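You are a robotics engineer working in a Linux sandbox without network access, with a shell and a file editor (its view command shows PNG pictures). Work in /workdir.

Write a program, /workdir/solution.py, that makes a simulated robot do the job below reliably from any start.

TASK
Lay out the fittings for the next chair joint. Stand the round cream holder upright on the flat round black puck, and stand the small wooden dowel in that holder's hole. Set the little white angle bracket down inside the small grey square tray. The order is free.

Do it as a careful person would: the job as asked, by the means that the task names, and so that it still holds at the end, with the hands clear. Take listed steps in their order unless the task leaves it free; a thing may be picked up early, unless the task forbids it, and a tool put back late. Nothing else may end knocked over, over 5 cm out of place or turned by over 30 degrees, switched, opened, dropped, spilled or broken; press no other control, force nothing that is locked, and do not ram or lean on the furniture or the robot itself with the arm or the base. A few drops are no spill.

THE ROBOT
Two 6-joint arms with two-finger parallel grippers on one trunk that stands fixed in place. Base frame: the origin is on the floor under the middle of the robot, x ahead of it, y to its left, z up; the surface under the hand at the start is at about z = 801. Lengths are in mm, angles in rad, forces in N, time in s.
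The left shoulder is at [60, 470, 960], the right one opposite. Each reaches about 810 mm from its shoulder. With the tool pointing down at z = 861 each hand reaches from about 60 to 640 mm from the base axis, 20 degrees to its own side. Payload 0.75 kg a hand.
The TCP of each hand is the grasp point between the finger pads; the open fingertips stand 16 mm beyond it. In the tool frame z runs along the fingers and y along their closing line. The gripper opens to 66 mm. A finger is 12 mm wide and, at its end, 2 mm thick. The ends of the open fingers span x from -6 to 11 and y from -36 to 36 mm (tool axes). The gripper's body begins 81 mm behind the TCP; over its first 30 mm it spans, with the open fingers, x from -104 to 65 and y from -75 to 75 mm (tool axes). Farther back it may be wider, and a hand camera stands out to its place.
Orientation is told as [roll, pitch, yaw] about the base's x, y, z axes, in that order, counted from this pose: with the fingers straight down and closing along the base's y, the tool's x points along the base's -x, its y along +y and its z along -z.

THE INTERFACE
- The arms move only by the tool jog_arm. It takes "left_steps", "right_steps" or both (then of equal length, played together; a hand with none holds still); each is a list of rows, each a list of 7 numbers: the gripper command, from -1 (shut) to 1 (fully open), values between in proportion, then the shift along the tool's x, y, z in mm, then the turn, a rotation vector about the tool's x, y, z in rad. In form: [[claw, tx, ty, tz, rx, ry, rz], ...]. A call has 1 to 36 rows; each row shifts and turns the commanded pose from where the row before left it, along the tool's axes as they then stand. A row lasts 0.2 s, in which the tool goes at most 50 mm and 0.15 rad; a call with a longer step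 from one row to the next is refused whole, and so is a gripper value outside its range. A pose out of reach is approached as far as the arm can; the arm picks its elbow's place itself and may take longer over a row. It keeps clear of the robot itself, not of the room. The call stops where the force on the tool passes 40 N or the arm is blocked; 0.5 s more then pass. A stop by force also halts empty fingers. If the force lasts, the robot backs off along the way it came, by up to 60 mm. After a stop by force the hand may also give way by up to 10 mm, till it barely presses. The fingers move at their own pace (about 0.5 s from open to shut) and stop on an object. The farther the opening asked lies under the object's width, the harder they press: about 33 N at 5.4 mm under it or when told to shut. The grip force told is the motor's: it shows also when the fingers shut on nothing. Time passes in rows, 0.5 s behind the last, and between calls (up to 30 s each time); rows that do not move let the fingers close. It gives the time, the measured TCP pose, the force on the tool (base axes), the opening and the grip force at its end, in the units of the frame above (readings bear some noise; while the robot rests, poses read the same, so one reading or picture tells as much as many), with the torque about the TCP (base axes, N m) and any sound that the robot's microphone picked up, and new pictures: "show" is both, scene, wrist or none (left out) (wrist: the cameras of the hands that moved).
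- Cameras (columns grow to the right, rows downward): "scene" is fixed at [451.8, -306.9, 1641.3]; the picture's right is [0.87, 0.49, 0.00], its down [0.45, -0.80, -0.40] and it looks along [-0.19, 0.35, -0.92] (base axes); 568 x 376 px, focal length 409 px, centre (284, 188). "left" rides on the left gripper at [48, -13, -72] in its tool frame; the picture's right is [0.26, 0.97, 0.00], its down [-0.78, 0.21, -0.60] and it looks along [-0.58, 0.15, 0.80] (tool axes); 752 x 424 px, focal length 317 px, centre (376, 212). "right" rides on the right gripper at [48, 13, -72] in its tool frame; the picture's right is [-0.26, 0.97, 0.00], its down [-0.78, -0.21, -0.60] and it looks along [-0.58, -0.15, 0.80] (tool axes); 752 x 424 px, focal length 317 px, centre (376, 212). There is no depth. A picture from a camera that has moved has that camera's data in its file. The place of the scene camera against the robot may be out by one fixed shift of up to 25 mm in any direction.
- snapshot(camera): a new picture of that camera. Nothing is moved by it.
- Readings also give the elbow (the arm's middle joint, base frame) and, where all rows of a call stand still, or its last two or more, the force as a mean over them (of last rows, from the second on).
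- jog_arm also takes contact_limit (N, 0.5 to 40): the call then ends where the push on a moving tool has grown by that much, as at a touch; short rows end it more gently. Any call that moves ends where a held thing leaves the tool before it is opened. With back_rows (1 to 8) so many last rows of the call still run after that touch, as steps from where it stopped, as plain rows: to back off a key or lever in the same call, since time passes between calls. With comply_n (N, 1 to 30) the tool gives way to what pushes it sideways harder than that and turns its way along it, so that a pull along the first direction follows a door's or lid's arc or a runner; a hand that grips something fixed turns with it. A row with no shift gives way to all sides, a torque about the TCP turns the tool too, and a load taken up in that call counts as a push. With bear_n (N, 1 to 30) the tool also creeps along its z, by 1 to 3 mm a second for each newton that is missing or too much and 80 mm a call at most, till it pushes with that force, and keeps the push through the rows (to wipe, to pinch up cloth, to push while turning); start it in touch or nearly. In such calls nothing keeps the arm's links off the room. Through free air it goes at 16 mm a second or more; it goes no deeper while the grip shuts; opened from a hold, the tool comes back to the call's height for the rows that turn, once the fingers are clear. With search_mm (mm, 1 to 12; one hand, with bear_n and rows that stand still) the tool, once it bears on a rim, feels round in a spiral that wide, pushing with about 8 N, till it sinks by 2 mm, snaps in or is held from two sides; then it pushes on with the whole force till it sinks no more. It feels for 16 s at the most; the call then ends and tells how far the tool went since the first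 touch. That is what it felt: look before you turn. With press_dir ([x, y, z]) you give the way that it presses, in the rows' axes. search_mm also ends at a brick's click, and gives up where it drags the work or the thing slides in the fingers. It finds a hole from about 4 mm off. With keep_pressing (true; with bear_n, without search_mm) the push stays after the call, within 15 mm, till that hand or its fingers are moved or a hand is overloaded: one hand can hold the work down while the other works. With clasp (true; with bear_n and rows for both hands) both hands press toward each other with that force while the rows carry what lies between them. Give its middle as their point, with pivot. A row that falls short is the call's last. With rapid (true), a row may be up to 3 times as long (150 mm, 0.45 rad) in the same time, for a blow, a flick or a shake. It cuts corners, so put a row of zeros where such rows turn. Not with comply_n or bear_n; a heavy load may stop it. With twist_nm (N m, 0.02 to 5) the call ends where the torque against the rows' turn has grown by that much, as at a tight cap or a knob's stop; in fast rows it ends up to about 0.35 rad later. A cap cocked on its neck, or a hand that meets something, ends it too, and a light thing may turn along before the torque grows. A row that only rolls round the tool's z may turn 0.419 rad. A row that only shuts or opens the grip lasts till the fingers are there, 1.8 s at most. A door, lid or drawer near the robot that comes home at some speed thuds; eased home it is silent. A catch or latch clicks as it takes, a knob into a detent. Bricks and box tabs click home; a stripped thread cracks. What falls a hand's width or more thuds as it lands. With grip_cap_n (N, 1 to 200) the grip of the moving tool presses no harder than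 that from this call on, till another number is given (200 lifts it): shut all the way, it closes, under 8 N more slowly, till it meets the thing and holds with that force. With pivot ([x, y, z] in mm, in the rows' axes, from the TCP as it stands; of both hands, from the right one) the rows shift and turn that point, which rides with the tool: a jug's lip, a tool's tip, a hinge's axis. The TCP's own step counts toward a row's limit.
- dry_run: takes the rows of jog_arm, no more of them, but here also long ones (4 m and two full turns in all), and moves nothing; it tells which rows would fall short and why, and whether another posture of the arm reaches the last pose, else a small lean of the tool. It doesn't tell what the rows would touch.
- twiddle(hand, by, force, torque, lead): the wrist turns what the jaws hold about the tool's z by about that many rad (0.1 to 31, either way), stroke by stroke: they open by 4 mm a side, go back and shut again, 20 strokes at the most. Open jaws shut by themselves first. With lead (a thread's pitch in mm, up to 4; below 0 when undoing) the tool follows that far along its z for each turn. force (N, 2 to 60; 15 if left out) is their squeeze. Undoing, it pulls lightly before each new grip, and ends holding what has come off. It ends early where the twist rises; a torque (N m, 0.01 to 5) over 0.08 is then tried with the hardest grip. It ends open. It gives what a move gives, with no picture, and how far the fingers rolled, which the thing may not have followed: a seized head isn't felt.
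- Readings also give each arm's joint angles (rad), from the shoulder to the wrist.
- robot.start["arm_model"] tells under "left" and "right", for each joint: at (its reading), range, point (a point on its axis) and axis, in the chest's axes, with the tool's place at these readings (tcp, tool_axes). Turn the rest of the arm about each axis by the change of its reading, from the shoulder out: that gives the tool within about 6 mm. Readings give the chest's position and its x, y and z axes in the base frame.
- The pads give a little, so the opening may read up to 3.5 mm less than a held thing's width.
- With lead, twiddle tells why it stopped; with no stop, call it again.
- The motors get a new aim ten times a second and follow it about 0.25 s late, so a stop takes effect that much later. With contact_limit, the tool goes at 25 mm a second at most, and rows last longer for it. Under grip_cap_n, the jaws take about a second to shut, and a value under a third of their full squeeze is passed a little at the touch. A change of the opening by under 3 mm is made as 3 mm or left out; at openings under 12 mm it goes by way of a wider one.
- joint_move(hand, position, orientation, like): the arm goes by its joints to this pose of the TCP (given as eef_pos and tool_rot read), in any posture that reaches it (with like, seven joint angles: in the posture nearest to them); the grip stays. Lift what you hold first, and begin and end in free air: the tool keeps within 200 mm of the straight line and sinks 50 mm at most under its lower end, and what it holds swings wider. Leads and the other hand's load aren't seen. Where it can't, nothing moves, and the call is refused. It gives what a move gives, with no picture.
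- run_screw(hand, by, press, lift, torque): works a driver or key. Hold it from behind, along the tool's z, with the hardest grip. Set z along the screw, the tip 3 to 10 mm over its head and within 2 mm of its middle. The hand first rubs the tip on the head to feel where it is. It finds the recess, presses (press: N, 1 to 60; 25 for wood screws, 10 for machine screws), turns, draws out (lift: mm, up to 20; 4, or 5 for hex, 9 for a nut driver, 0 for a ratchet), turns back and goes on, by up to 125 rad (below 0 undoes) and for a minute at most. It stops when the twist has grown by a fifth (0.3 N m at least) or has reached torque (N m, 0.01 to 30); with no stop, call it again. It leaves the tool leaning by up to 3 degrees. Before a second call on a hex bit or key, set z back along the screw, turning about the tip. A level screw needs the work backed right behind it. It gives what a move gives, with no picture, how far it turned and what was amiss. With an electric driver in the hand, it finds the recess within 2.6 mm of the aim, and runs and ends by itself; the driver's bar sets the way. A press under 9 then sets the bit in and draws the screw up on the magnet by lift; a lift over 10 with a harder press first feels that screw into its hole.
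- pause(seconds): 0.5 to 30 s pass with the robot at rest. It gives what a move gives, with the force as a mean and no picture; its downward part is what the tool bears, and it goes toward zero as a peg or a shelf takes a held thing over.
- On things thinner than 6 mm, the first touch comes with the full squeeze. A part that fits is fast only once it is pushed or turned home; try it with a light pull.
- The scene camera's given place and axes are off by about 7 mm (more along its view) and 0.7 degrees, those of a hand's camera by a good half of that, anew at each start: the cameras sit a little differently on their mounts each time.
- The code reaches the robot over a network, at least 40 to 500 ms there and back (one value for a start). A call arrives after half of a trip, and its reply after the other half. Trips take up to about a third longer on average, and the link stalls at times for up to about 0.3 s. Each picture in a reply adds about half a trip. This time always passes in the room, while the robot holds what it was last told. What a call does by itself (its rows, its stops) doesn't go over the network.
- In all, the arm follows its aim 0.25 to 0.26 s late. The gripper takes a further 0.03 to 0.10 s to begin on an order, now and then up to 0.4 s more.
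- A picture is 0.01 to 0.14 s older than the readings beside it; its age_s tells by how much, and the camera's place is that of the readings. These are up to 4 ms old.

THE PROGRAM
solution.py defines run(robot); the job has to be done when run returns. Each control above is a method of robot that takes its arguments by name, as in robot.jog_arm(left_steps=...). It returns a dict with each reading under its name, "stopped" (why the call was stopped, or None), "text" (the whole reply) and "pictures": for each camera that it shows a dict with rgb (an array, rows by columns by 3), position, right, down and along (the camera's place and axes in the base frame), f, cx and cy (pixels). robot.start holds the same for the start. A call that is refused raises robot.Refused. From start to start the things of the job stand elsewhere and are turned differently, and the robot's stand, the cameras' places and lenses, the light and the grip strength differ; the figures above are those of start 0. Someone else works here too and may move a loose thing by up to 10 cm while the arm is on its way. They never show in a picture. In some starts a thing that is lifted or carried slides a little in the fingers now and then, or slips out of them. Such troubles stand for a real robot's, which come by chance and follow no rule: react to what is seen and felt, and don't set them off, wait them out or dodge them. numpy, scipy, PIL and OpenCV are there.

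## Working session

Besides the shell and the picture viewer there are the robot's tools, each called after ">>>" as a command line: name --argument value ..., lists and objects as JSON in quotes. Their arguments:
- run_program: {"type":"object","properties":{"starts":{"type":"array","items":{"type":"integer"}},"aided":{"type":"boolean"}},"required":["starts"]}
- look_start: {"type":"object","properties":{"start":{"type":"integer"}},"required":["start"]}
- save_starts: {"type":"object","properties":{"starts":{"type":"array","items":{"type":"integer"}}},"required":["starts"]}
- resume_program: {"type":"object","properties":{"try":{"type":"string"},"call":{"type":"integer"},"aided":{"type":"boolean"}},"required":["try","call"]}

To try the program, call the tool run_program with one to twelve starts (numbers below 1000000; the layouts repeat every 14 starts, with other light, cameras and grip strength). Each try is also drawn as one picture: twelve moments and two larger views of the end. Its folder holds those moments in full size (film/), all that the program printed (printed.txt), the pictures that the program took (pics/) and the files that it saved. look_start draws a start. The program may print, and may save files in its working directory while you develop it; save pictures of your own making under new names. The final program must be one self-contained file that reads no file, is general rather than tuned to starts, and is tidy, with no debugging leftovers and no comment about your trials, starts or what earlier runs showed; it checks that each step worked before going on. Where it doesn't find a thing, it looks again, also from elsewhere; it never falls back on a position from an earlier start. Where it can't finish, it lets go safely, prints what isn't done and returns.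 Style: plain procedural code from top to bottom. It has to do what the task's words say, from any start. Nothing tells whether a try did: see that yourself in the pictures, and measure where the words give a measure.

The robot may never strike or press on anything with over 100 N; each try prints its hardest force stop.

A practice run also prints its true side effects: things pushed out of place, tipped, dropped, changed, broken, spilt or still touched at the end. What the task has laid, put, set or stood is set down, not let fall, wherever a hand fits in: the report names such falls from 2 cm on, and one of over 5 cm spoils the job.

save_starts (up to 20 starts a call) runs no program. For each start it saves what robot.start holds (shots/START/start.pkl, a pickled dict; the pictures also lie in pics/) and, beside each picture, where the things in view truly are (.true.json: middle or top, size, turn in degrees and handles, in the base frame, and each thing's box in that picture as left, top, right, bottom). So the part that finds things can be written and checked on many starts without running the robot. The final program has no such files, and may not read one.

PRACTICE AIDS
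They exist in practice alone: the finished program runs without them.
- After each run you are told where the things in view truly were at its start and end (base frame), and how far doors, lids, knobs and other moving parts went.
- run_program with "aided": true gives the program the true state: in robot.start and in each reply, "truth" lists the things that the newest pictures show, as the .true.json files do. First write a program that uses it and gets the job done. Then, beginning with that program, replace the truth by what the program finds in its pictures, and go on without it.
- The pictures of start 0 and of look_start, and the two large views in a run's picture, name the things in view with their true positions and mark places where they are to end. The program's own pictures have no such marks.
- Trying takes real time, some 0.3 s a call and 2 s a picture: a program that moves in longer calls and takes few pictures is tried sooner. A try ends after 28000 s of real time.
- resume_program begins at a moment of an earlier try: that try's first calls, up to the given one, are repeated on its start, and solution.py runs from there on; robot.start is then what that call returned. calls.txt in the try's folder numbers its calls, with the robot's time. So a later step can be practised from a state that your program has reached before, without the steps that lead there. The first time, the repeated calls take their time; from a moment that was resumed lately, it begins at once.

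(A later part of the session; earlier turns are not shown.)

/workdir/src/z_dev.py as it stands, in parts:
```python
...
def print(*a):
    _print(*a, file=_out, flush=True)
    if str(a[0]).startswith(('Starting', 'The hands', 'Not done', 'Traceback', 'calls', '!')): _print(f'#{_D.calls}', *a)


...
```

>>> run_program --starts '[400,401,402,403,404,405,406,407,408,409,410,411]' --aided false

```text
start 400: the program ran to its end; ended at 428 s after 229 calls; force stops 0; side effects: none; picture: runs/040_start400/film.png
truly, at the start (base frame, mm): dowel holder 1 middle [421.0, 15.0, 819.0], turned -4.0 degrees; locating puck middle [588.0, -57.0, 808.0], turned 24.0 degrees; wooden dowel middle [380.0, 150.0, 805.0], turned -90.0 degrees; hole of dowel holder 1 top [421.0, 15.0, 815.0], turned -4.0 degrees; seat bracket middle [347.0, -75.0, 812.0], turned -44.0 degrees; bracket nest top [439.0, -231.0, 806.0], turned 140.0 degrees; bracket tray middle [439.0, -231.0, 809.0], turned 140.0 degrees
truly, at the end (base frame, mm): dowel holder 1 middle [589.0, -57.0, 833.0], turned 6.0 degrees; locating puck middle [588.0, -58.0, 808.0], turned 23.0 degrees; wooden dowel middle [590.0, -56.0, 849.0], turned -12.0 degrees; hole of dowel holder 1 top [589.0, -57.0, 829.0], turned 6.0 degrees; seat bracket middle [439.0, -232.0, 817.0], turned -129.0 degrees; bracket nest top [440.0, -231.0, 806.0], turned 140.0 degrees; bracket tray middle [440.0, -231.0, 809.0], turned 140.0 degrees

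start 401: the program ran to its end; ended at 581 s after 311 calls; force stops 0; side effects: none; picture: runs/040_start401/film.png
truly, at the start (base frame, mm): dowel holder 1 middle [354.0, 109.0, 819.0], turned 70.0 degrees; locating puck middle [555.0, 0.0, 808.0], turned 73.0 degrees; wooden dowel middle [430.0, 100.0, 805.0], turned -90.0 degrees; hole of dowel holder 1 top [354.0, 109.0, 815.0], turned 70.0 degrees; seat bracket middle [361.0, -187.0, 812.0], turned -39.0 degrees; bracket nest top [492.0, -124.0, 806.0], turned 94.0 degrees; bracket tray middle [492.0, -124.0, 809.0], turned 94.0 degrees
truly, at the end (base frame, mm): dowel holder 1 middle [557.0, -2.0, 833.0], turned 0.0 degrees; locating puck middle [555.0, 0.0, 808.0], turned 73.0 degrees; wooden dowel middle [557.0, -2.0, 849.0], turned -12.0 degrees; hole of dowel holder 1 top [557.0, -2.0, 829.0], turned 0.0 degrees; seat bracket middle [495.0, -122.0, 817.0], turned -85.0 degrees; bracket nest top [492.0, -123.0, 806.0], turned 94.0 degrees
Starting afresh: the holder is not in the fingers.

start 402: the program ran to its end; ended at 501 s after 237 calls; force stops 0; side effects: none; picture: runs/040_start402/film.png
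truly, at the start (base frame, mm): dowel holder 1 middle [301.0, 13.0, 819.0], turned 85.0 degrees; locating puck middle [632.0, 30.0, 808.0], turned -34.0 degrees; wooden dowel middle [380.0, 100.0, 805.0], turned -90.0 degrees; hole of dowel holder 1 top [301.0, 13.0, 815.0], turned 85.0 degrees; seat bracket middle [306.0, -198.0, 812.0], turned 72.0 degrees; bracket nest top [389.0, -259.0, 806.0], turned 84.0 degrees; bracket tray middle [389.0, -259.0, 809.0], turned 84.0 degrees
truly, at the end (base frame, mm): dowel holder 1 middle [633.0, 29.0, 833.0], turned 154.0 degrees; locating puck middle [632.0, 30.0, 808.0], turned -34.0 degrees; wooden dowel middle [633.0, 28.0, 849.0], turned 36.0 degrees; hole of dowel holder 1 top [633.0, 29.0, 829.0], turned 154.0 degrees; seat bracket middle [391.0, -261.0, 817.0], turned 82.0 degrees; bracket nest top [389.0, -259.0, 806.0], turned 84.0 degrees; bracket tray middle [389.0, -259.0, 809.0], turned 84.0 degrees

start 403: the program ran to its end; ended at 407 s after 228 calls; force stops 0; side effects: none; picture: runs/040_start403/film.png
truly, at the start (base frame, mm): dowel holder 1 middle [279.0, 2.0, 819.0], turned 77.0 degrees; locating puck middle [531.0, -70.0, 808.0], turned -124.0 degrees; wooden dowel middle [380.0, 100.0, 805.0], turned -90.0 degrees; hole of dowel holder 1 top [279.0, 2.0, 815.0], turned 77.0 degrees; seat bracket middle [324.0, -216.0, 812.0], turned -2.0 degrees; bracket nest top [414.0, -89.0, 806.0], turned -86.0 degrees; bracket tray middle [414.0, -89.0, 809.0], turned -86.0 degrees
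truly, at the end (base frame, mm): dowel holder 1 middle [533.0, -69.0, 833.0], turned 21.0 degrees; locating puck middle [532.0, -69.0, 808.0], turned -124.0 degrees; hole of dowel holder 1 top [533.0, -69.0, 829.0], turned 21.0 degrees; seat bracket middle [416.0, -90.0, 817.0], turned 5.0 degrees; bracket nest top [415.0, -88.0, 806.0], turned -85.0 degrees

start 404: the program ran to its end; ended at 471 s after 253 calls; force stops 0; side effects: none; picture: runs/040_start404/film.png
truly, at the start (base frame, mm): dowel holder 1 middle [330.0, 94.0, 819.0], turned -9.0 degrees; locating puck middle [621.0, -35.0, 808.0], turned -6.0 degrees; wooden dowel middle [430.0, 200.0, 805.0], turned -90.0 degrees; hole of dowel holder 1 top [330.0, 94.0, 815.0], turned -9.0 degrees; seat bracket middle [357.0, -174.0, 812.0], turned -90.0 degrees; bracket nest top [399.0, -48.0, 806.0], turned -5.0 degrees; bracket tray middle [399.0, -48.0, 809.0], turned -5.0 degrees
truly, at the end (base frame, mm): dowel holder 1 middle [623.0, -34.0, 833.0], turned 6.0 degrees; locating puck middle [621.0, -35.0, 808.0], turned -7.0 degrees; wooden dowel middle [624.0, -34.0, 849.0], turned 87.0 degrees; hole of dowel holder 1 top [623.0, -34.0, 829.0], turned 6.0 degrees; seat bracket middle [402.0, -48.0, 817.0], turned -6.0 degrees; bracket nest top [399.0, -48.0, 806.0], turned -5.0 degrees

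start 405: the program ran to its end; ended at 458 s after 234 calls; force stops 0; side effects: none; picture: runs/040_start405/film.png
truly, at the start (base frame, mm): dowel holder 1 middle [494.0, -26.0, 819.0], turned -106.0 degrees; locating puck middle [538.0, 83.0, 808.0], turned -82.0 degrees; wooden dowel middle [430.0, 200.0, 805.0], turned -90.0 degrees; hole of dowel holder 1 top [494.0, -26.0, 815.0], turned -106.0 degrees; seat bracket middle [414.0, -86.0, 812.0], turned 43.0 degrees; bracket nest top [360.0, -23.0, 806.0], turned 154.0 degrees; bracket tray middle [360.0, -23.0, 809.0], turned 154.0 degrees
truly, at the end (base frame, mm): dowel holder 1 middle [538.0, 81.0, 833.0], turned -138.0 degrees; locating puck middle [538.0, 83.0, 808.0], turned -82.0 degrees; wooden dowel middle [538.0, 81.0, 849.0], turned -35.0 degrees; hole of dowel holder 1 top [538.0, 81.0, 829.0], turned -138.0 degrees; seat bracket middle [363.0, -23.0, 817.0], turned 63.0 degrees; bracket nest top [360.0, -22.0, 806.0], turned 154.0 degrees; bracket tray middle [360.0, -22.0, 809.0], turned 154.0 degrees

start 406: the program ran to its end; ended at 466 s after 245 calls; force stops 0; side effects: none; picture: runs/040_start406/film.png
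truly, at the start (base frame, mm): dowel holder 1 middle [322.0, 64.0, 819.0], turned -50.0 degrees; locating puck middle [520.0, -93.0, 808.0], turned -9.0 degrees; wooden dowel middle [380.0, 150.0, 805.0], turned -90.0 degrees; hole of dowel holder 1 top [322.0, 64.0, 815.0], turned -50.0 degrees; seat bracket middle [362.0, -256.0, 812.0], turned -108.0 degrees; bracket nest top [441.0, -238.0, 806.0], turned -15.0 degrees; bracket tray middle [441.0, -238.0, 809.0], turned -15.0 degrees
truly, at the end (base frame, mm): dowel holder 1 middle [521.0, -93.0, 833.0], turned -82.0 degrees; locating puck middle [519.0, -93.0, 808.0], turned -9.0 degrees; hole of dowel holder 1 top [521.0, -93.0, 829.0], turned -82.0 degrees; seat bracket middle [442.0, -239.0, 817.0], turned -105.0 degrees; bracket nest top [442.0, -237.0, 806.0], turned -14.0 degrees

start 407: the program ran to its end; ended at 541 s after 269 calls; force stops 0; side effects: none; picture: runs/040_start407/film.png
truly, at the start (base frame, mm): dowel holder 1 middle [400.0, 77.0, 819.0], turned -159.0 degrees; locating puck middle [584.0, 7.0, 808.0], turned 131.0 degrees; wooden dowel middle [380.0, 150.0, 805.0], turned -90.0 degrees; hole of dowel holder 1 top [400.0, 77.0, 815.0], turned -159.0 degrees; seat bracket middle [235.0, -171.0, 812.0], turned -83.0 degrees; bracket nest top [396.0, -74.0, 806.0], turned 20.0 degrees; bracket tray middle [396.0, -74.0, 809.0], turned 20.0 degrees
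truly, at the end (base frame, mm): dowel holder 1 middle [585.0, 6.0, 833.0], turned 146.0 degrees; locating puck middle [584.0, 7.0, 808.0], turned 131.0 degrees; wooden dowel middle [586.0, 7.0, 849.0], turned 14.0 degrees; hole of dowel holder 1 top [585.0, 6.0, 829.0], turned 146.0 degrees; seat bracket middle [398.0, -74.0, 817.0], turned -69.0 degrees; bracket nest top [396.0, -74.0, 806.0], turned 20.0 degrees; bracket tray middle [396.0, -74.0, 809.0], turned 20.0 degrees

start 408: the program ran to its end; ended at 441 s after 228 calls; force stops 0; side effects: none; picture: runs/040_start408/film.png
truly, at the start (base frame, mm): dowel holder 1 middle [399.0, -82.0, 819.0], turned 19.0 degrees; locating puck middle [528.0, -36.0, 808.0], turned -91.0 degrees; wooden dowel middle [430.0, 100.0, 805.0], turned -90.0 degrees; hole of dowel holder 1 top [399.0, -82.0, 815.0], turned 19.0 degrees; seat bracket middle [381.0, -310.0, 812.0], turned -87.0 degrees; bracket nest top [481.0, -134.0, 806.0], turned -115.0 degrees; bracket tray middle [481.0, -134.0, 809.0], turned -115.0 degrees
truly, at the end (base frame, mm): dowel holder 1 middle [529.0, -35.0, 833.0], turned 97.0 degrees; locating puck middle [528.0, -36.0, 808.0], turned -91.0 degrees; wooden dowel middle [529.0, -35.0, 849.0], turned 92.0 degrees; hole of dowel holder 1 top [529.0, -35.0, 829.0], turned 97.0 degrees; seat bracket middle [482.0, -133.0, 817.0], turned -24.0 degrees; bracket nest top [482.0, -134.0, 806.0], turned -114.0 degrees

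start 409: the program ran to its end; ended at 429 s after 253 calls; force stops 0; side effects: none; picture: runs/040_start409/film.png
truly, at the start (base frame, mm): dowel holder 1 middle [309.0, 88.0, 819.0], turned 79.0 degrees; locating puck middle [623.0, -37.0, 808.0], turned -105.0 degrees; wooden dowel middle [380.0, 150.0, 805.0], turned -90.0 degrees; hole of dowel holder 1 top [309.0, 88.0, 815.0], turned 79.0 degrees; seat bracket middle [224.0, -194.0, 812.0], turned -95.0 degrees; bracket nest top [407.0, -49.0, 806.0], turned -68.0 degrees; bracket tray middle [407.0, -49.0, 809.0], turned -68.0 degrees
truly, at the end (base frame, mm): dowel holder 1 middle [624.0, -36.0, 833.0], turned 26.0 degrees; locating puck middle [623.0, -37.0, 808.0], turned -106.0 degrees; wooden dowel middle [624.0, -36.0, 849.0], turned 140.0 degrees; hole of dowel holder 1 top [624.0, -36.0, 829.0], turned 26.0 degrees; seat bracket middle [405.0, -49.0, 817.0], turned -67.0 degrees; bracket nest top [406.0, -49.0, 806.0], turned -67.0 degrees

start 410: the program ran to its end; ended at 539 s after 248 calls; force stops 0; side effects: none; picture: runs/040_start410/film.png
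truly, at the start (base frame, mm): dowel holder 1 middle [390.0, 73.0, 819.0], turned 82.0 degrees; locating puck middle [586.0, 1.0, 808.0], turned -32.0 degrees; wooden dowel middle [430.0, 150.0, 805.0], turned -90.0 degrees; hole of dowel holder 1 top [390.0, 73.0, 815.0], turned 82.0 degrees; seat bracket middle [504.0, -198.0, 812.0], turned -146.0 degrees; bracket nest top [439.0, -18.0, 806.0], turned -62.0 degrees; bracket tray middle [439.0, -18.0, 809.0], turned -62.0 degrees
truly, at the end (base frame, mm): dowel holder 1 middle [586.0, -1.0, 833.0], turned 25.0 degrees; locating puck middle [586.0, 1.0, 808.0], turned -32.0 degrees; wooden dowel middle [586.0, 0.0, 849.0], turned 5.0 degrees; hole of dowel holder 1 top [586.0, -1.0, 829.0], turned 25.0 degrees; seat bracket middle [441.0, -17.0, 817.0], turned -61.0 degrees; bracket nest top [439.0, -18.0, 806.0], turned -62.0 degrees

start 411: the program ran to its end; ended at 512 s after 249 calls; force stops 0; side effects: none; picture: runs/040_start411/film.png
truly, at the start (base frame, mm): dowel holder 1 middle [364.0, 55.0, 819.0], turned 27.0 degrees; locating puck middle [613.0, 81.0, 808.0], turned -166.0 degrees; wooden dowel middle [380.0, 150.0, 805.0], turned -90.0 degrees; hole of dowel holder 1 top [364.0, 55.0, 815.0], turned 27.0 degrees; seat bracket middle [339.0, -168.0, 812.0], turned -24.0 degrees; bracket nest top [400.0, -55.0, 806.0], turned -23.0 degrees; bracket tray middle [400.0, -55.0, 809.0], turned -23.0 degrees
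truly, at the end (base frame, mm): dowel holder 1 middle [616.0, 80.0, 833.0], turned -1.0 degrees; locating puck middle [614.0, 81.0, 808.0], turned -166.0 degrees; wooden dowel middle [617.0, 81.0, 849.0], turned 39.0 degrees; hole of dowel holder 1 top [616.0, 80.0, 829.0], turned -1.0 degrees; seat bracket middle [403.0, -54.0, 817.0], turned -23.0 degrees; bracket nest top [400.0, -54.0, 806.0], turned -22.0 degrees
```

```bash
cd /workdir; python - <<'E'
import cv2, glob, numpy as np
def num(f): return int(f.split('/')[-1].split('_')[0])
def tile(f,t,w=376,h=212):
    im=cv2.resize(cv2.imread(f),(w,h),interpolation=cv2.INTER_AREA); cv2.putText(im,t,(4,16),0,0.5,(0,255,255),1); return im
def save(tiles,n,out):
    while len(tiles)%n: tiles.append(np.zeros_like(tiles[0]))
    cv2.imwrite(out,np.vstack([np.hstack(tiles[i:i+n]) for i in range(0,len(tiles),n)]))
tiles=[]
for d in sorted(glob.glob('runs/040_start4*')):
    fs=sorted(glob.glob(d+'/pics/*.png'),key=num)
    last=max(i for i,f in enumerate(fs) if 'scene' in f)
    for f in (fs[last+1],fs[-1]): tiles.append(tile(f,d[-3:]+' '+f.split('/')[-1],470,265))
save(tiles,4,'m2.png')
fs=sorted(glob.glob('runs/040_start401/pics/*.png'),key=num)
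sc=[i for i,f in enumerate(fs) if 'scene' in f]
print([f.split('/')[-1] for f in fs])
save([tile(f,f.split('/')[-1],470,265) for f in fs[sc[2]:sc[2]+20]],4,'m.png')
E
grep -n "" runs/040_start401/calls.txt | wc -l; cmp solution.py keep/v4.py && echo same
```

```text
['000_scene.png', '000_left.png', '000_right.png', '007_scene.png', '012_left.png', '019_left.png', '023_left.png', '026_left.png', '051_left.png', '055_left.png', '060_right.png', '064_right.png', '064_left.png', '066_right.png', '066_left.png', '068_right.png', '068_left.png', '071_left.png', '071_right.png', '073_right.png', '073_left.png', '092_right.png', '092_left.png', '142_scene.png', '146_left.png', '153_right.png', '162_left.png', '165_left.png', '169_left.png', '192_scene.png', '195_left.png', '202_right.png', '210_left.png', '214_left.png', '217_left.png', '237_left.png', '242_right.png', '244_right.png', '247_right.png', '247_left.png', '250_right.png', '250_left.png', '273_scene.png', '276_left.png', '283_right.png', '286_right.png', '289_right.png', '293_right.png', '310_right.png', '312_right.png', '336_scene.png', '340_left.png', '349_right.png']
311
same
```

View /workdir/m2.png

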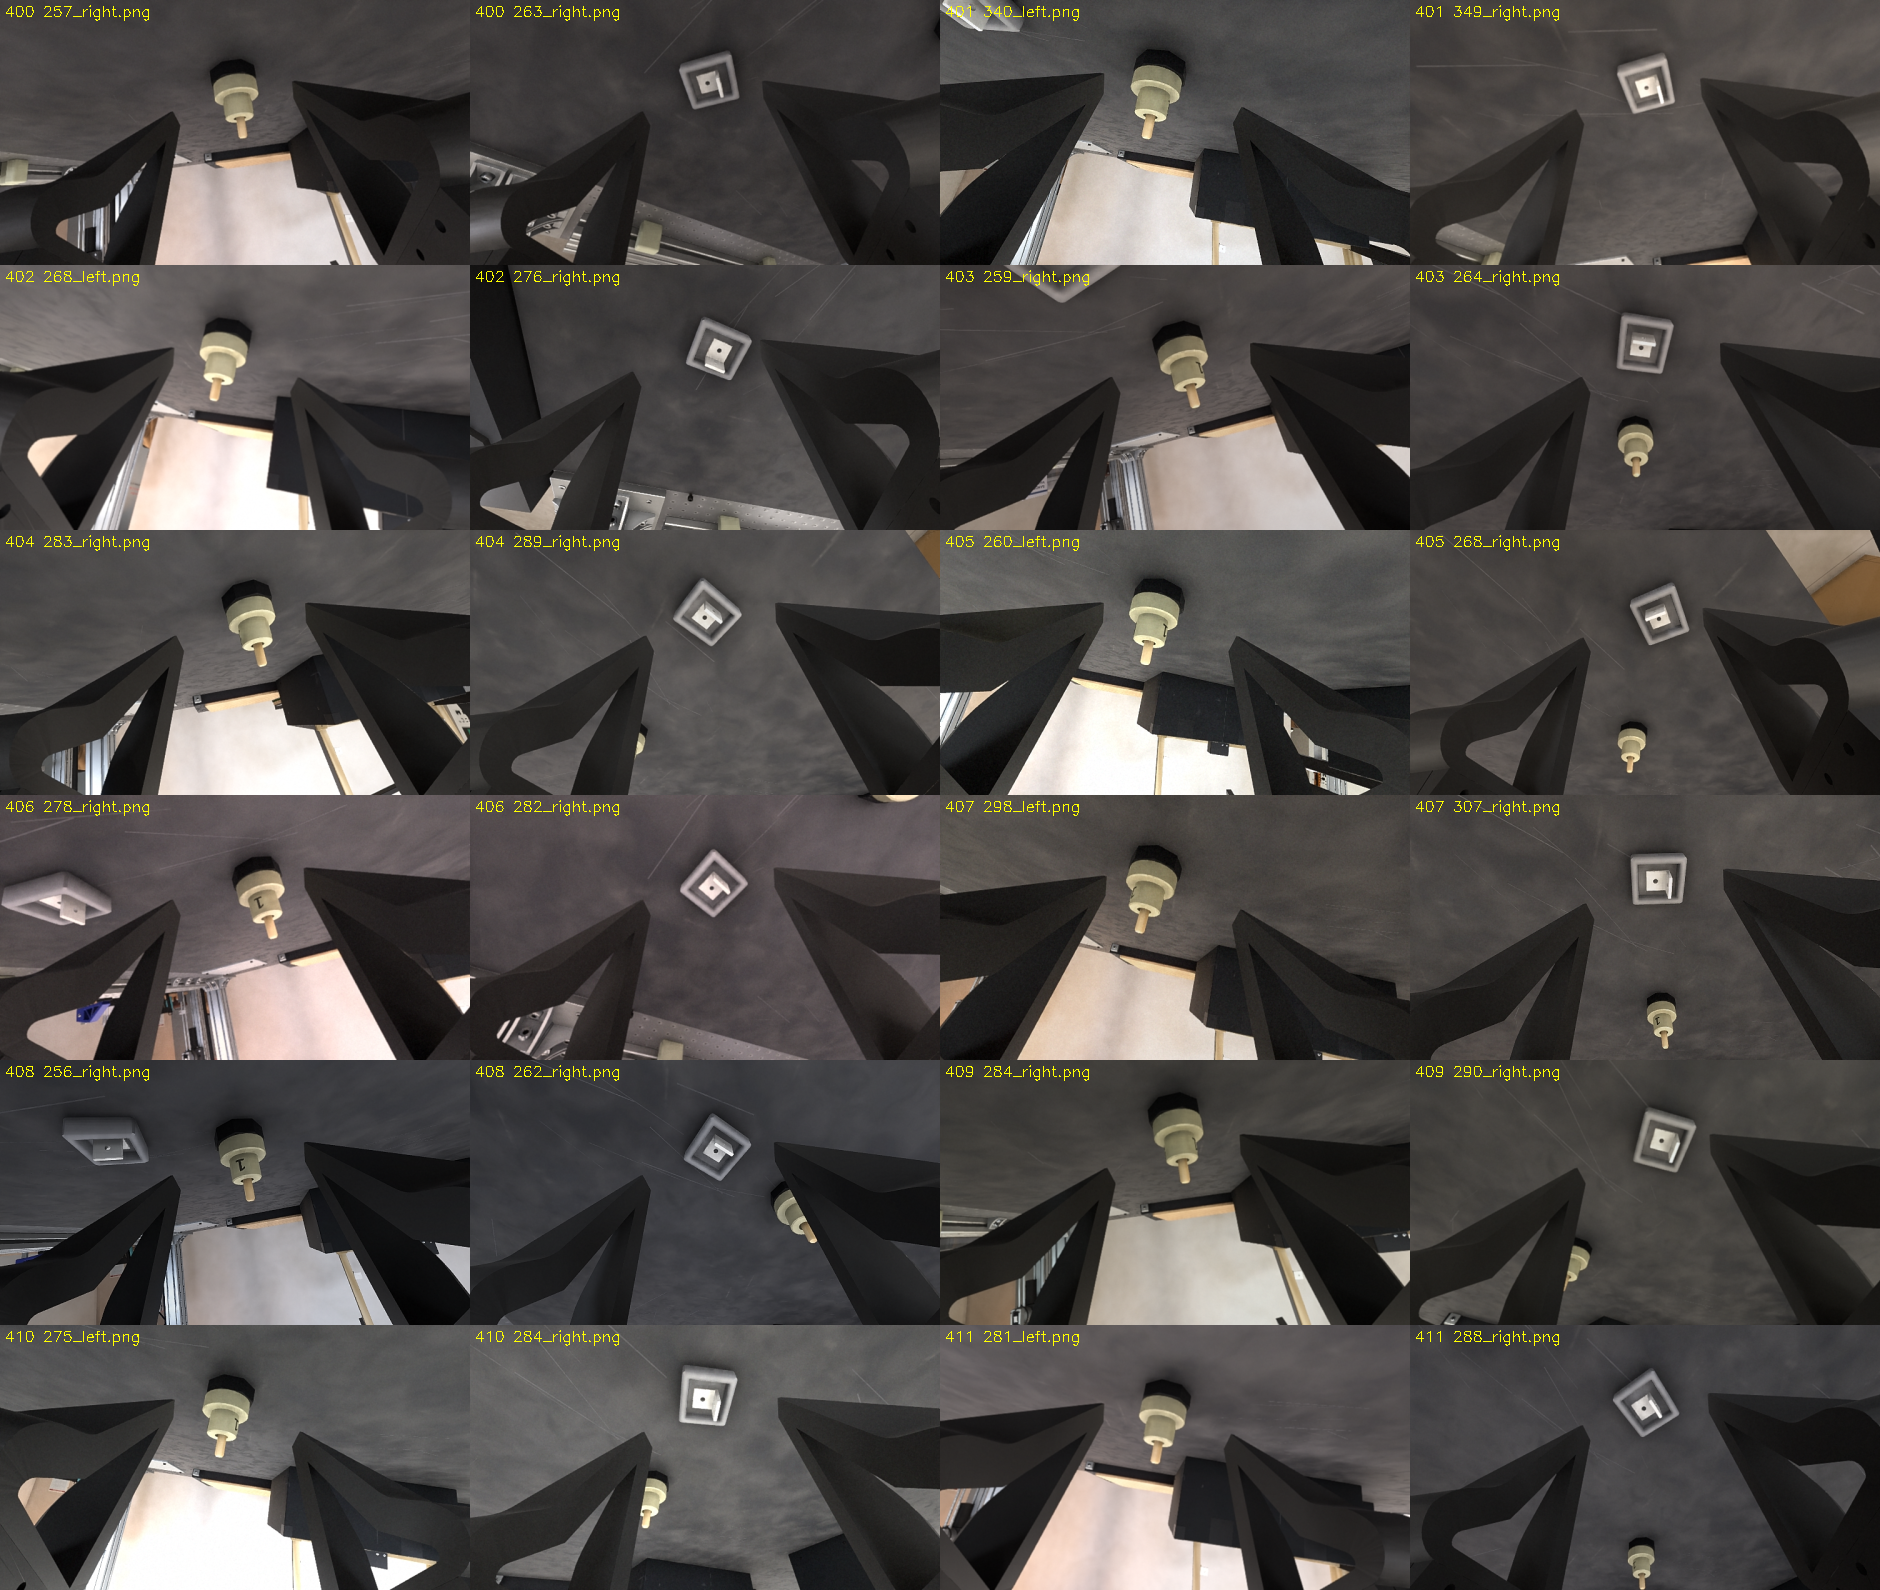

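View /workdir/m.png

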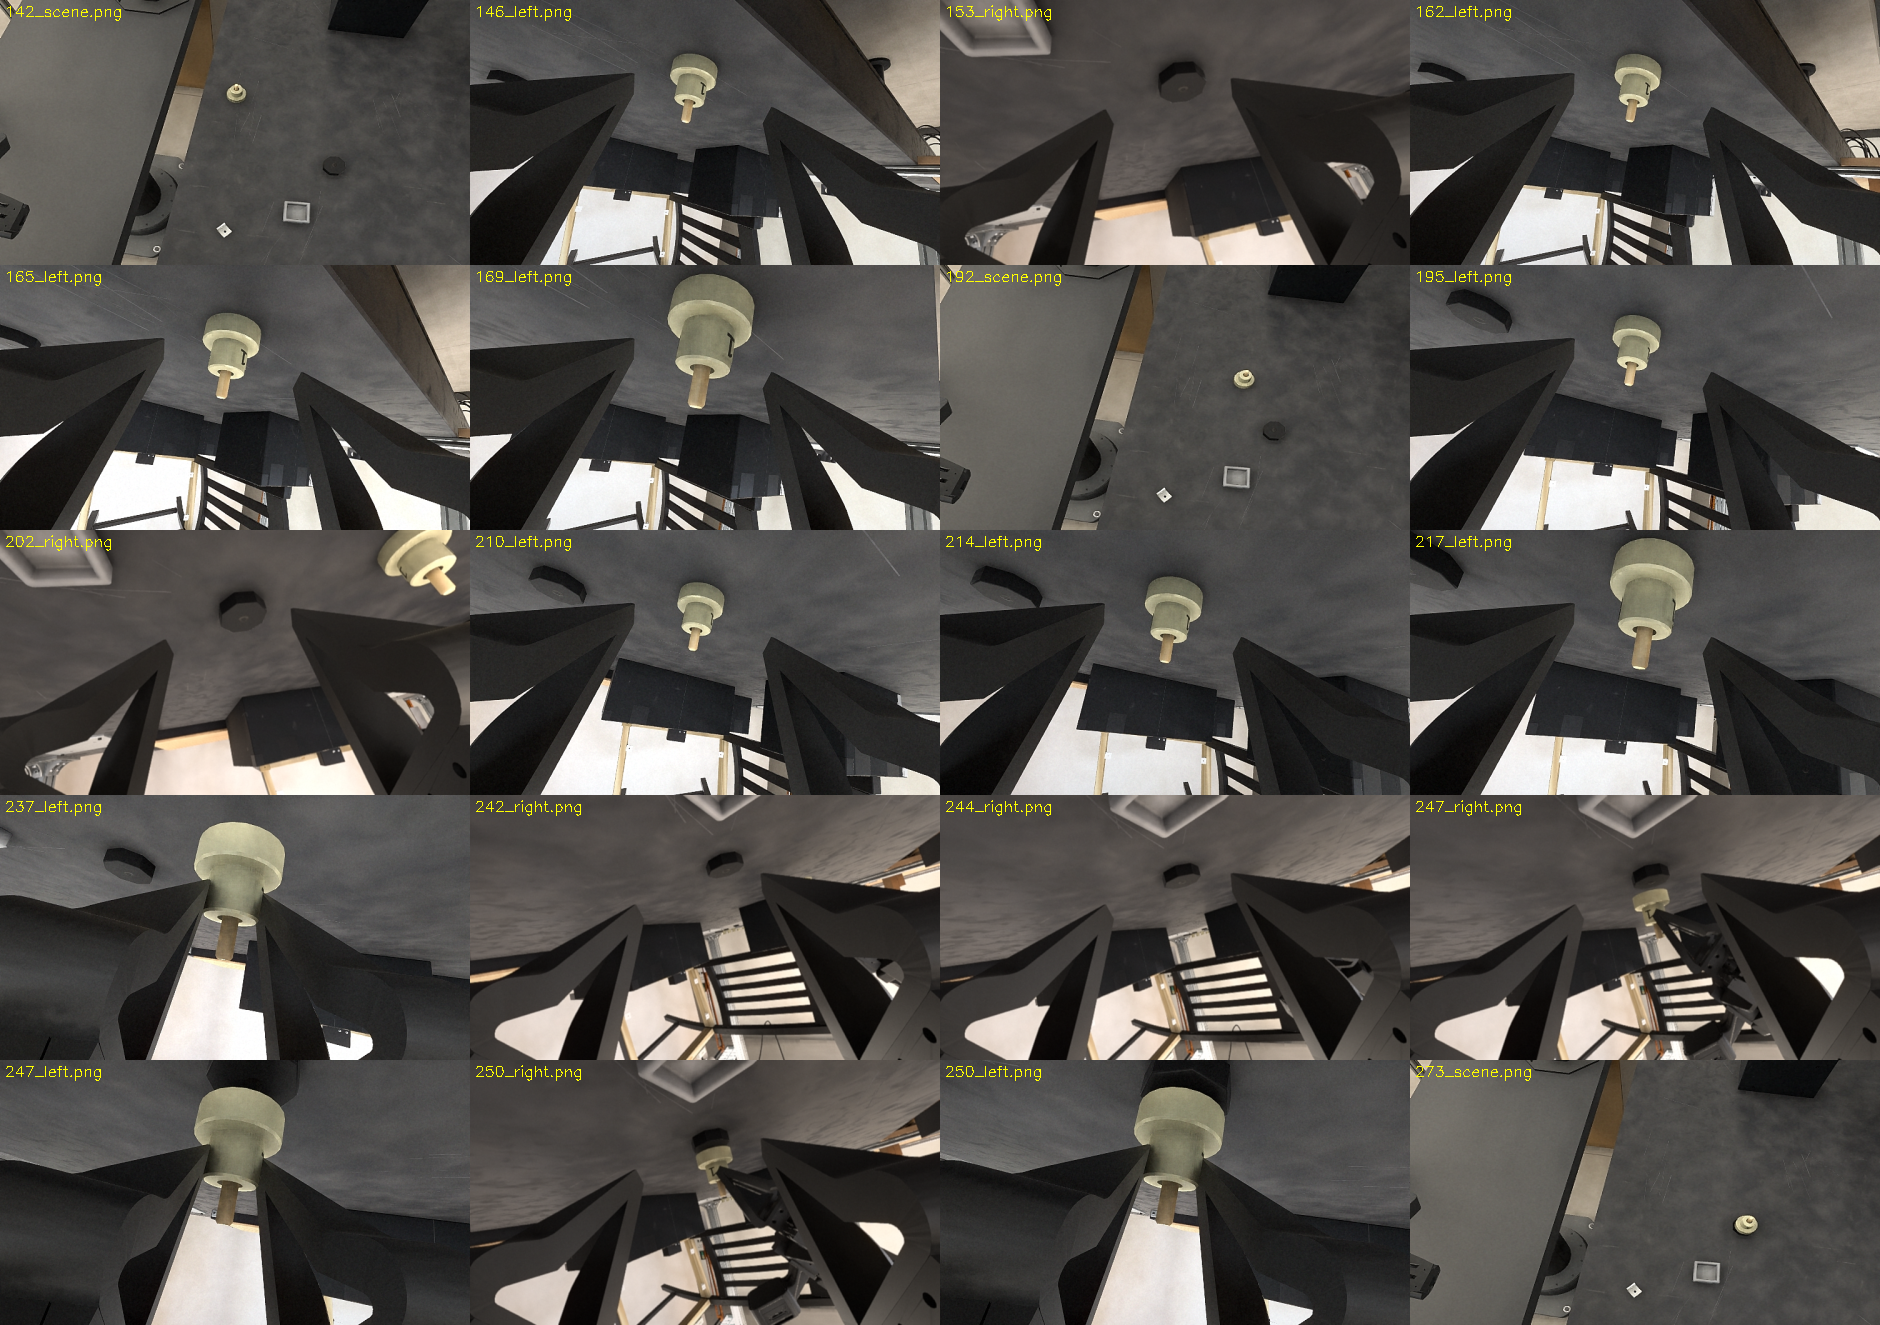

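>>> run_program --starts '[512,513,514,515,516,517,518,519,520,521,522,523]' --aided false

```text
start 512: the program ran to its end; ended at 436 s after 232 calls; force stops 0; side effects: none; picture: runs/041_start512/film.png
truly, at the start (base frame, mm): dowel holder 1 middle [421.0, 15.0, 819.0], turned -4.0 degrees; locating puck middle [588.0, -57.0, 808.0], turned 24.0 degrees; wooden dowel middle [380.0, 150.0, 805.0], turned -90.0 degrees; hole of dowel holder 1 top [421.0, 15.0, 815.0], turned -4.0 degrees; seat bracket middle [347.0, -75.0, 812.0], turned -44.0 degrees; bracket nest top [439.0, -231.0, 806.0], turned 140.0 degrees; bracket tray middle [439.0, -231.0, 809.0], turned 140.0 degrees
truly, at the end (base frame, mm): dowel holder 1 middle [588.0, -57.0, 833.0], turned 5.0 degrees; locating puck middle [587.0, -57.0, 808.0], turned 23.0 degrees; wooden dowel middle [589.0, -57.0, 849.0], turned 3.0 degrees; hole of dowel holder 1 top [588.0, -57.0, 829.0], turned 5.0 degrees; seat bracket middle [440.0, -230.0, 817.0], turned -129.0 degrees; bracket nest top [440.0, -231.0, 806.0], turned 140.0 degrees; bracket tray middle [440.0, -231.0, 809.0], turned 140.0 degrees

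start 513: the program ran to its end; ended at 475 s after 236 calls; force stops 0; side effects: none; picture: runs/041_start513/film.png
truly, at the start (base frame, mm): dowel holder 1 middle [354.0, 109.0, 819.0], turned 70.0 degrees; locating puck middle [555.0, 0.0, 808.0], turned 73.0 degrees; wooden dowel middle [430.0, 100.0, 805.0], turned -90.0 degrees; hole of dowel holder 1 top [354.0, 109.0, 815.0], turned 70.0 degrees; seat bracket middle [361.0, -187.0, 812.0], turned -39.0 degrees; bracket nest top [492.0, -124.0, 806.0], turned 94.0 degrees; bracket tray middle [492.0, -124.0, 809.0], turned 94.0 degrees
truly, at the end (base frame, mm): dowel holder 1 middle [555.0, -2.0, 833.0], turned 40.0 degrees; locating puck middle [555.0, 0.0, 808.0], turned 73.0 degrees; wooden dowel middle [555.0, -1.0, 849.0], turned 58.0 degrees; hole of dowel holder 1 top [555.0, -2.0, 829.0], turned 40.0 degrees; seat bracket middle [494.0, -124.0, 817.0], turned -85.0 degrees; bracket nest top [492.0, -124.0, 806.0], turned 94.0 degrees

start 514: the program ran to its end; ended at 509 s after 224 calls; force stops 0; side effects: none; picture: runs/041_start514/film.png
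truly, at the start (base frame, mm): dowel holder 1 middle [301.0, 13.0, 819.0], turned 85.0 degrees; locating puck middle [632.0, 30.0, 808.0], turned -34.0 degrees; wooden dowel middle [380.0, 100.0, 805.0], turned -90.0 degrees; hole of dowel holder 1 top [301.0, 13.0, 815.0], turned 85.0 degrees; seat bracket middle [306.0, -198.0, 812.0], turned 72.0 degrees; bracket nest top [389.0, -259.0, 806.0], turned 84.0 degrees; bracket tray middle [389.0, -259.0, 809.0], turned 84.0 degrees
truly, at the end (base frame, mm): dowel holder 1 middle [633.0, 29.0, 833.0], turned 168.0 degrees; locating puck middle [632.0, 30.0, 808.0], turned -34.0 degrees; wooden dowel middle [634.0, 29.0, 849.0], turned 56.0 degrees; hole of dowel holder 1 top [633.0, 29.0, 829.0], turned 168.0 degrees; seat bracket middle [391.0, -260.0, 817.0], turned 83.0 degrees; bracket nest top [390.0, -259.0, 806.0], turned 84.0 degrees; bracket tray middle [390.0, -259.0, 809.0], turned 84.0 degrees

start 515: the program ran to its end; ended at 552 s after 303 calls; force stops 0; side effects: none; picture: runs/041_start515/film.png
truly, at the start (base frame, mm): dowel holder 1 middle [279.0, 2.0, 819.0], turned 77.0 degrees; locating puck middle [531.0, -70.0, 808.0], turned -124.0 degrees; wooden dowel middle [380.0, 100.0, 805.0], turned -90.0 degrees; hole of dowel holder 1 top [279.0, 2.0, 815.0], turned 77.0 degrees; seat bracket middle [324.0, -216.0, 812.0], turned -2.0 degrees; bracket nest top [414.0, -89.0, 806.0], turned -86.0 degrees; bracket tray middle [414.0, -89.0, 809.0], turned -86.0 degrees
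truly, at the end (base frame, mm): dowel holder 1 middle [531.0, -70.0, 833.0], turned 77.0 degrees; locating puck middle [531.0, -70.0, 808.0], turned -123.0 degrees; hole of dowel holder 1 top [531.0, -70.0, 829.0], turned 77.0 degrees; seat bracket middle [416.0, -88.0, 817.0], turned 5.0 degrees; bracket nest top [415.0, -88.0, 806.0], turned -85.0 degrees
Starting afresh: the holder is not in the fingers.
Starting afresh: the holder is not in the fingers.

start 516: the program ran to its end; ended at 532 s after 240 calls; force stops 0; side effects: none; picture: runs/041_start516/film.png
truly, at the start (base frame, mm): dowel holder 1 middle [330.0, 94.0, 819.0], turned -9.0 degrees; locating puck middle [621.0, -35.0, 808.0], turned -7.0 degrees; wooden dowel middle [430.0, 200.0, 805.0], turned -90.0 degrees; hole of dowel holder 1 top [330.0, 94.0, 815.0], turned -9.0 degrees; seat bracket middle [357.0, -174.0, 812.0], turned -90.0 degrees; bracket nest top [399.0, -48.0, 806.0], turned -5.0 degrees; bracket tray middle [399.0, -48.0, 809.0], turned -5.0 degrees
truly, at the end (base frame, mm): dowel holder 1 middle [623.0, -35.0, 833.0], turned -81.0 degrees; locating puck middle [622.0, -35.0, 808.0], turned -6.0 degrees; wooden dowel middle [624.0, -35.0, 849.0], turned -73.0 degrees; hole of dowel holder 1 top [623.0, -35.0, 829.0], turned -81.0 degrees; seat bracket middle [402.0, -47.0, 817.0], turned -6.0 degrees; bracket nest top [399.0, -48.0, 806.0], turned -5.0 degrees

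start 517: the program ran to its end; ended at 469 s after 253 calls; force stops 0; side effects: none; picture: runs/041_start517/film.png
truly, at the start (base frame, mm): dowel holder 1 middle [494.0, -26.0, 819.0], turned -106.0 degrees; locating puck middle [538.0, 83.0, 808.0], turned -82.0 degrees; wooden dowel middle [430.0, 200.0, 805.0], turned -90.0 degrees; hole of dowel holder 1 top [494.0, -26.0, 815.0], turned -106.0 degrees; seat bracket middle [414.0, -86.0, 812.0], turned 43.0 degrees; bracket nest top [360.0, -23.0, 806.0], turned 154.0 degrees; bracket tray middle [360.0, -23.0, 809.0], turned 154.0 degrees
truly, at the end (base frame, mm): dowel holder 1 middle [539.0, 83.0, 833.0], turned -125.0 degrees; locating puck middle [538.0, 83.0, 808.0], turned -82.0 degrees; wooden dowel middle [538.0, 83.0, 849.0], turned -34.0 degrees; hole of dowel holder 1 top [539.0, 83.0, 829.0], turned -125.0 degrees; seat bracket middle [363.0, -22.0, 817.0], turned 64.0 degrees; bracket nest top [360.0, -23.0, 806.0], turned 154.0 degrees; bracket tray middle [360.0, -23.0, 809.0], turned 154.0 degrees

start 518: the program ran to its end; ended at 500 s after 254 calls; force stops 0; side effects: none; picture: runs/041_start518/film.png
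truly, at the start (base frame, mm): dowel holder 1 middle [322.0, 64.0, 819.0], turned -50.0 degrees; locating puck middle [520.0, -93.0, 808.0], turned -9.0 degrees; wooden dowel middle [380.0, 150.0, 805.0], turned -90.0 degrees; hole of dowel holder 1 top [322.0, 64.0, 815.0], turned -50.0 degrees; seat bracket middle [362.0, -256.0, 812.0], turned -108.0 degrees; bracket nest top [441.0, -238.0, 806.0], turned -15.0 degrees; bracket tray middle [441.0, -238.0, 809.0], turned -15.0 degrees; taped riser block middle [552.0, 562.0, 881.0], turned -90.0 degrees
truly, at the end (base frame, mm): dowel holder 1 middle [522.0, -93.0, 833.0], turned -59.0 degrees; locating puck middle [520.0, -93.0, 808.0], turned -9.0 degrees; wooden dowel middle [522.0, -93.0, 849.0], turned -78.0 degrees; hole of dowel holder 1 top [522.0, -93.0, 829.0], turned -59.0 degrees; seat bracket middle [442.0, -239.0, 817.0], turned -105.0 degrees; bracket nest top [441.0, -238.0, 806.0], turned -15.0 degrees
Starting afresh: the bracket has moved.

start 519: the program ran to its end; ended at 515 s after 239 calls; force stops 0; side effects: none; picture: runs/041_start519/film.png
truly, at the start (base frame, mm): dowel holder 1 middle [400.0, 77.0, 819.0], turned -159.0 degrees; locating puck middle [584.0, 7.0, 808.0], turned 131.0 degrees; wooden dowel middle [380.0, 150.0, 805.0], turned -90.0 degrees; hole of dowel holder 1 top [400.0, 77.0, 815.0], turned -159.0 degrees; seat bracket middle [235.0, -171.0, 812.0], turned -83.0 degrees; bracket nest top [396.0, -74.0, 806.0], turned 20.0 degrees; bracket tray middle [396.0, -74.0, 809.0], turned 20.0 degrees; long spacer block middle [520.0, -536.0, 825.0], turned -90.0 degrees
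truly, at the end (base frame, mm): dowel holder 1 middle [584.0, 3.0, 833.0], turned 140.0 degrees; locating puck middle [583.0, 7.0, 808.0], turned 132.0 degrees; wooden dowel middle [585.0, 4.0, 849.0], turned 0.0 degrees; hole of dowel holder 1 top [584.0, 3.0, 829.0], turned 140.0 degrees; seat bracket middle [398.0, -74.0, 817.0], turned -70.0 degrees; bracket nest top [396.0, -74.0, 806.0], turned 20.0 degrees; bracket tray middle [396.0, -74.0, 809.0], turned 20.0 degrees

start 520: the program ran to its end; ended at 441 s after 236 calls; force stops 0; side effects: none; picture: runs/041_start520/film.png
truly, at the start (base frame, mm): dowel holder 1 middle [399.0, -82.0, 819.0], turned 19.0 degrees; locating puck middle [528.0, -36.0, 808.0], turned -91.0 degrees; wooden dowel middle [430.0, 100.0, 805.0], turned -90.0 degrees; hole of dowel holder 1 top [399.0, -82.0, 815.0], turned 19.0 degrees; seat bracket middle [381.0, -310.0, 812.0], turned -87.0 degrees; bracket nest top [481.0, -134.0, 806.0], turned -115.0 degrees; bracket tray middle [481.0, -134.0, 809.0], turned -115.0 degrees
truly, at the end (base frame, mm): dowel holder 1 middle [530.0, -34.0, 833.0], turned 56.0 degrees; locating puck middle [528.0, -36.0, 808.0], turned -91.0 degrees; wooden dowel middle [529.0, -34.0, 849.0], turned 39.0 degrees; hole of dowel holder 1 top [530.0, -34.0, 829.0], turned 56.0 degrees; seat bracket middle [481.0, -133.0, 817.0], turned -25.0 degrees; bracket nest top [481.0, -134.0, 806.0], turned -115.0 degrees

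start 521: the program ran to its end; ended at 587 s after 275 calls; force stops 0; side effects: none; picture: runs/041_start521/film.png
truly, at the start (base frame, mm): dowel holder 1 middle [309.0, 88.0, 819.0], turned 79.0 degrees; locating puck middle [623.0, -37.0, 808.0], turned -105.0 degrees; wooden dowel middle [380.0, 150.0, 805.0], turned -90.0 degrees; hole of dowel holder 1 top [309.0, 88.0, 815.0], turned 79.0 degrees; seat bracket middle [224.0, -194.0, 812.0], turned -95.0 degrees; bracket nest top [407.0, -49.0, 806.0], turned -68.0 degrees; bracket tray middle [407.0, -49.0, 809.0], turned -68.0 degrees; taped riser block middle [552.0, 562.0, 881.0], turned -90.0 degrees
truly, at the end (base frame, mm): dowel holder 1 middle [625.0, -36.0, 833.0], turned 26.0 degrees; locating puck middle [624.0, -37.0, 808.0], turned -105.0 degrees; wooden dowel middle [625.0, -35.0, 849.0], turned -30.0 degrees; hole of dowel holder 1 top [625.0, -36.0, 829.0], turned 26.0 degrees; seat bracket middle [409.0, -45.0, 817.0], turned -66.0 degrees; bracket nest top [407.0, -47.0, 806.0], turned -68.0 degrees
Starting afresh: the dowel is not in the fingers.

start 522: the program ran to its end; ended at 689 s after 386 calls; force stops 0; side effects: none; picture: runs/041_start522/film.png
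truly, at the start (base frame, mm): dowel holder 1 middle [390.0, 73.0, 819.0], turned 82.0 degrees; locating puck middle [586.0, 1.0, 808.0], turned -32.0 degrees; wooden dowel middle [430.0, 150.0, 805.0], turned -90.0 degrees; hole of dowel holder 1 top [390.0, 73.0, 815.0], turned 82.0 degrees; seat bracket middle [504.0, -198.0, 812.0], turned -146.0 degrees; bracket nest top [439.0, -18.0, 806.0], turned -62.0 degrees; bracket tray middle [439.0, -18.0, 809.0], turned -62.0 degrees
truly, at the end (base frame, mm): dowel holder 1 middle [586.0, -1.0, 833.0], turned 9.0 degrees; locating puck middle [586.0, 1.0, 808.0], turned -31.0 degrees; wooden dowel middle [586.0, -2.0, 849.0], turned -12.0 degrees; hole of dowel holder 1 top [586.0, -1.0, 829.0], turned 9.0 degrees; seat bracket middle [441.0, -17.0, 817.0], turned -62.0 degrees; bracket nest top [439.0, -17.0, 806.0], turned -62.0 degrees
Starting afresh: the holder won't go to its seat.

start 523: the program ran to its end; ended at 435 s after 236 calls; force stops 0; side effects: none; picture: runs/041_start523/film.png
truly, at the start (base frame, mm): dowel holder 1 middle [364.0, 55.0, 819.0], turned 27.0 degrees; locating puck middle [613.0, 81.0, 808.0], turned -166.0 degrees; wooden dowel middle [380.0, 150.0, 805.0], turned -90.0 degrees; hole of dowel holder 1 top [364.0, 55.0, 815.0], turned 27.0 degrees; seat bracket middle [339.0, -168.0, 812.0], turned -24.0 degrees; bracket nest top [400.0, -55.0, 806.0], turned -23.0 degrees; bracket tray middle [400.0, -55.0, 809.0], turned -23.0 degrees; taped riser block middle [552.0, 562.0, 881.0], turned -90.0 degrees
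truly, at the end (base frame, mm): dowel holder 1 middle [615.0, 80.0, 833.0], turned 1.0 degrees; locating puck middle [613.0, 80.0, 808.0], turned -166.0 degrees; wooden dowel middle [614.0, 81.0, 849.0], turned 34.0 degrees; hole of dowel holder 1 top [615.0, 80.0, 829.0], turned 1.0 degrees; seat bracket middle [402.0, -54.0, 817.0], turned -23.0 degrees; bracket nest top [400.0, -55.0, 806.0], turned -22.0 degrees
```

```bash
cd /workdir; cat > dev/tiles.py <<'E'
import cv2, glob, numpy as np, sys
def num(f): return int(f.split('/')[-1].split('_')[0])
def tile(f,t,w=376,h=212):
    im=cv2.resize(cv2.imread(f),(w,h),interpolation=cv2.INTER_AREA); cv2.putText(im,t,(4,16),0,0.5,(0,255,255),1); return im
def save(tiles,n,out):
    while len(tiles)%n: tiles.append(np.zeros_like(tiles[0]))
    cv2.imwrite(out,np.vstack([np.hstack(tiles[i:i+n]) for i in range(0,len(tiles),n)]))
def pics(d): return sorted(glob.glob(glob.glob('runs/'+d)[0]+'/pics/*.png'),key=num)
E
python - <<'E'
exec(open('dev/tiles.py').read())
for s in (515,521,522): print(s,' '.join(f.split('/')[-1][:-4] for f in pics(f'041_start{s}')))
fs=pics('041_start515'); sc=[i for i,f in enumerate(fs) if 'scene' in f]
sel=fs[sc[2]:sc[5]+2]+fs[-2:]
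save([tile(f,f.split('/')[-1],312,176) for f in sel],6,'m.png')
fs=pics('041_start522'); sc=[i for i,f in enumerate(fs) if 'scene' in f]
sel=fs[sc[2]:sc[2]+20]+fs[sc[3]-4:sc[3]+12]
save([tile(f,f.split('/')[-1],312,176) for f in sel],6,'m2.png')
E
```

```text
515 000_scene 000_left 000_right 007_scene 011_right 020_left 024_left 028_left 050_left 054_right 056_right 060_right 060_left 062_right 062_left 104_scene 108_left 115_right 120_right 125_right 129_right 149_scene 152_left 161_right 165_right 169_right 172_right 190_scene 193_left 200_right 205_right 209_right 213_right 231_right 234_left 236_left 239_right 239_left 242_right 242_left 269_scene 272_right 276_right 280_right 283_right 287_right 304_right 306_right 308_right 336_scene 339_right 343_right
521 000_scene 000_left 000_right 007_scene 012_right 022_left 027_left 033_left 063_scene 067_left 074_left 078_left 083_left 106_left 109_right 112_right 114_left 114_right 117_left 117_right 171_scene 174_left 182_right 188_right 192_right 195_right 208_right 212_left 216_left 220_left 220_right 223_right 223_left 243_scene 246_right 251_right 254_right 257_right 260_right 277_right 280_right 282_right 306_scene 309_right 314_right
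522 000_scene 000_left 000_right 007_scene 011_left 018_left 022_left 026_left 048_left 052_right 054_right 057_left 057_right 059_left 059_right 101_scene 105_left 110_left 116_left 119_left 123_left 141_left 144_right 147_right 151_right 151_left 168_left 168_right 172_left 172_right 176_left 176_right 181_left 181_right 185_right 185_left 189_right 189_left 194_left 194_right 198_left 198_right 202_left 202_right 207_left 207_right 211_right 211_left 215_left 215_right 220_left 220_right 224_right 224_left 228_right 228_left 232_right 232_left 237_left 237_right 241_right 241_left 273_scene 276_left 281_left 285_left 289_left 292_left 312_left 315_right 317_right 317_left 321_left 321_right 345_scene 348_left 357_right 360_right 363_right 366_right 386_right 388_right 390_right 415_scene 419_left 427_right
```

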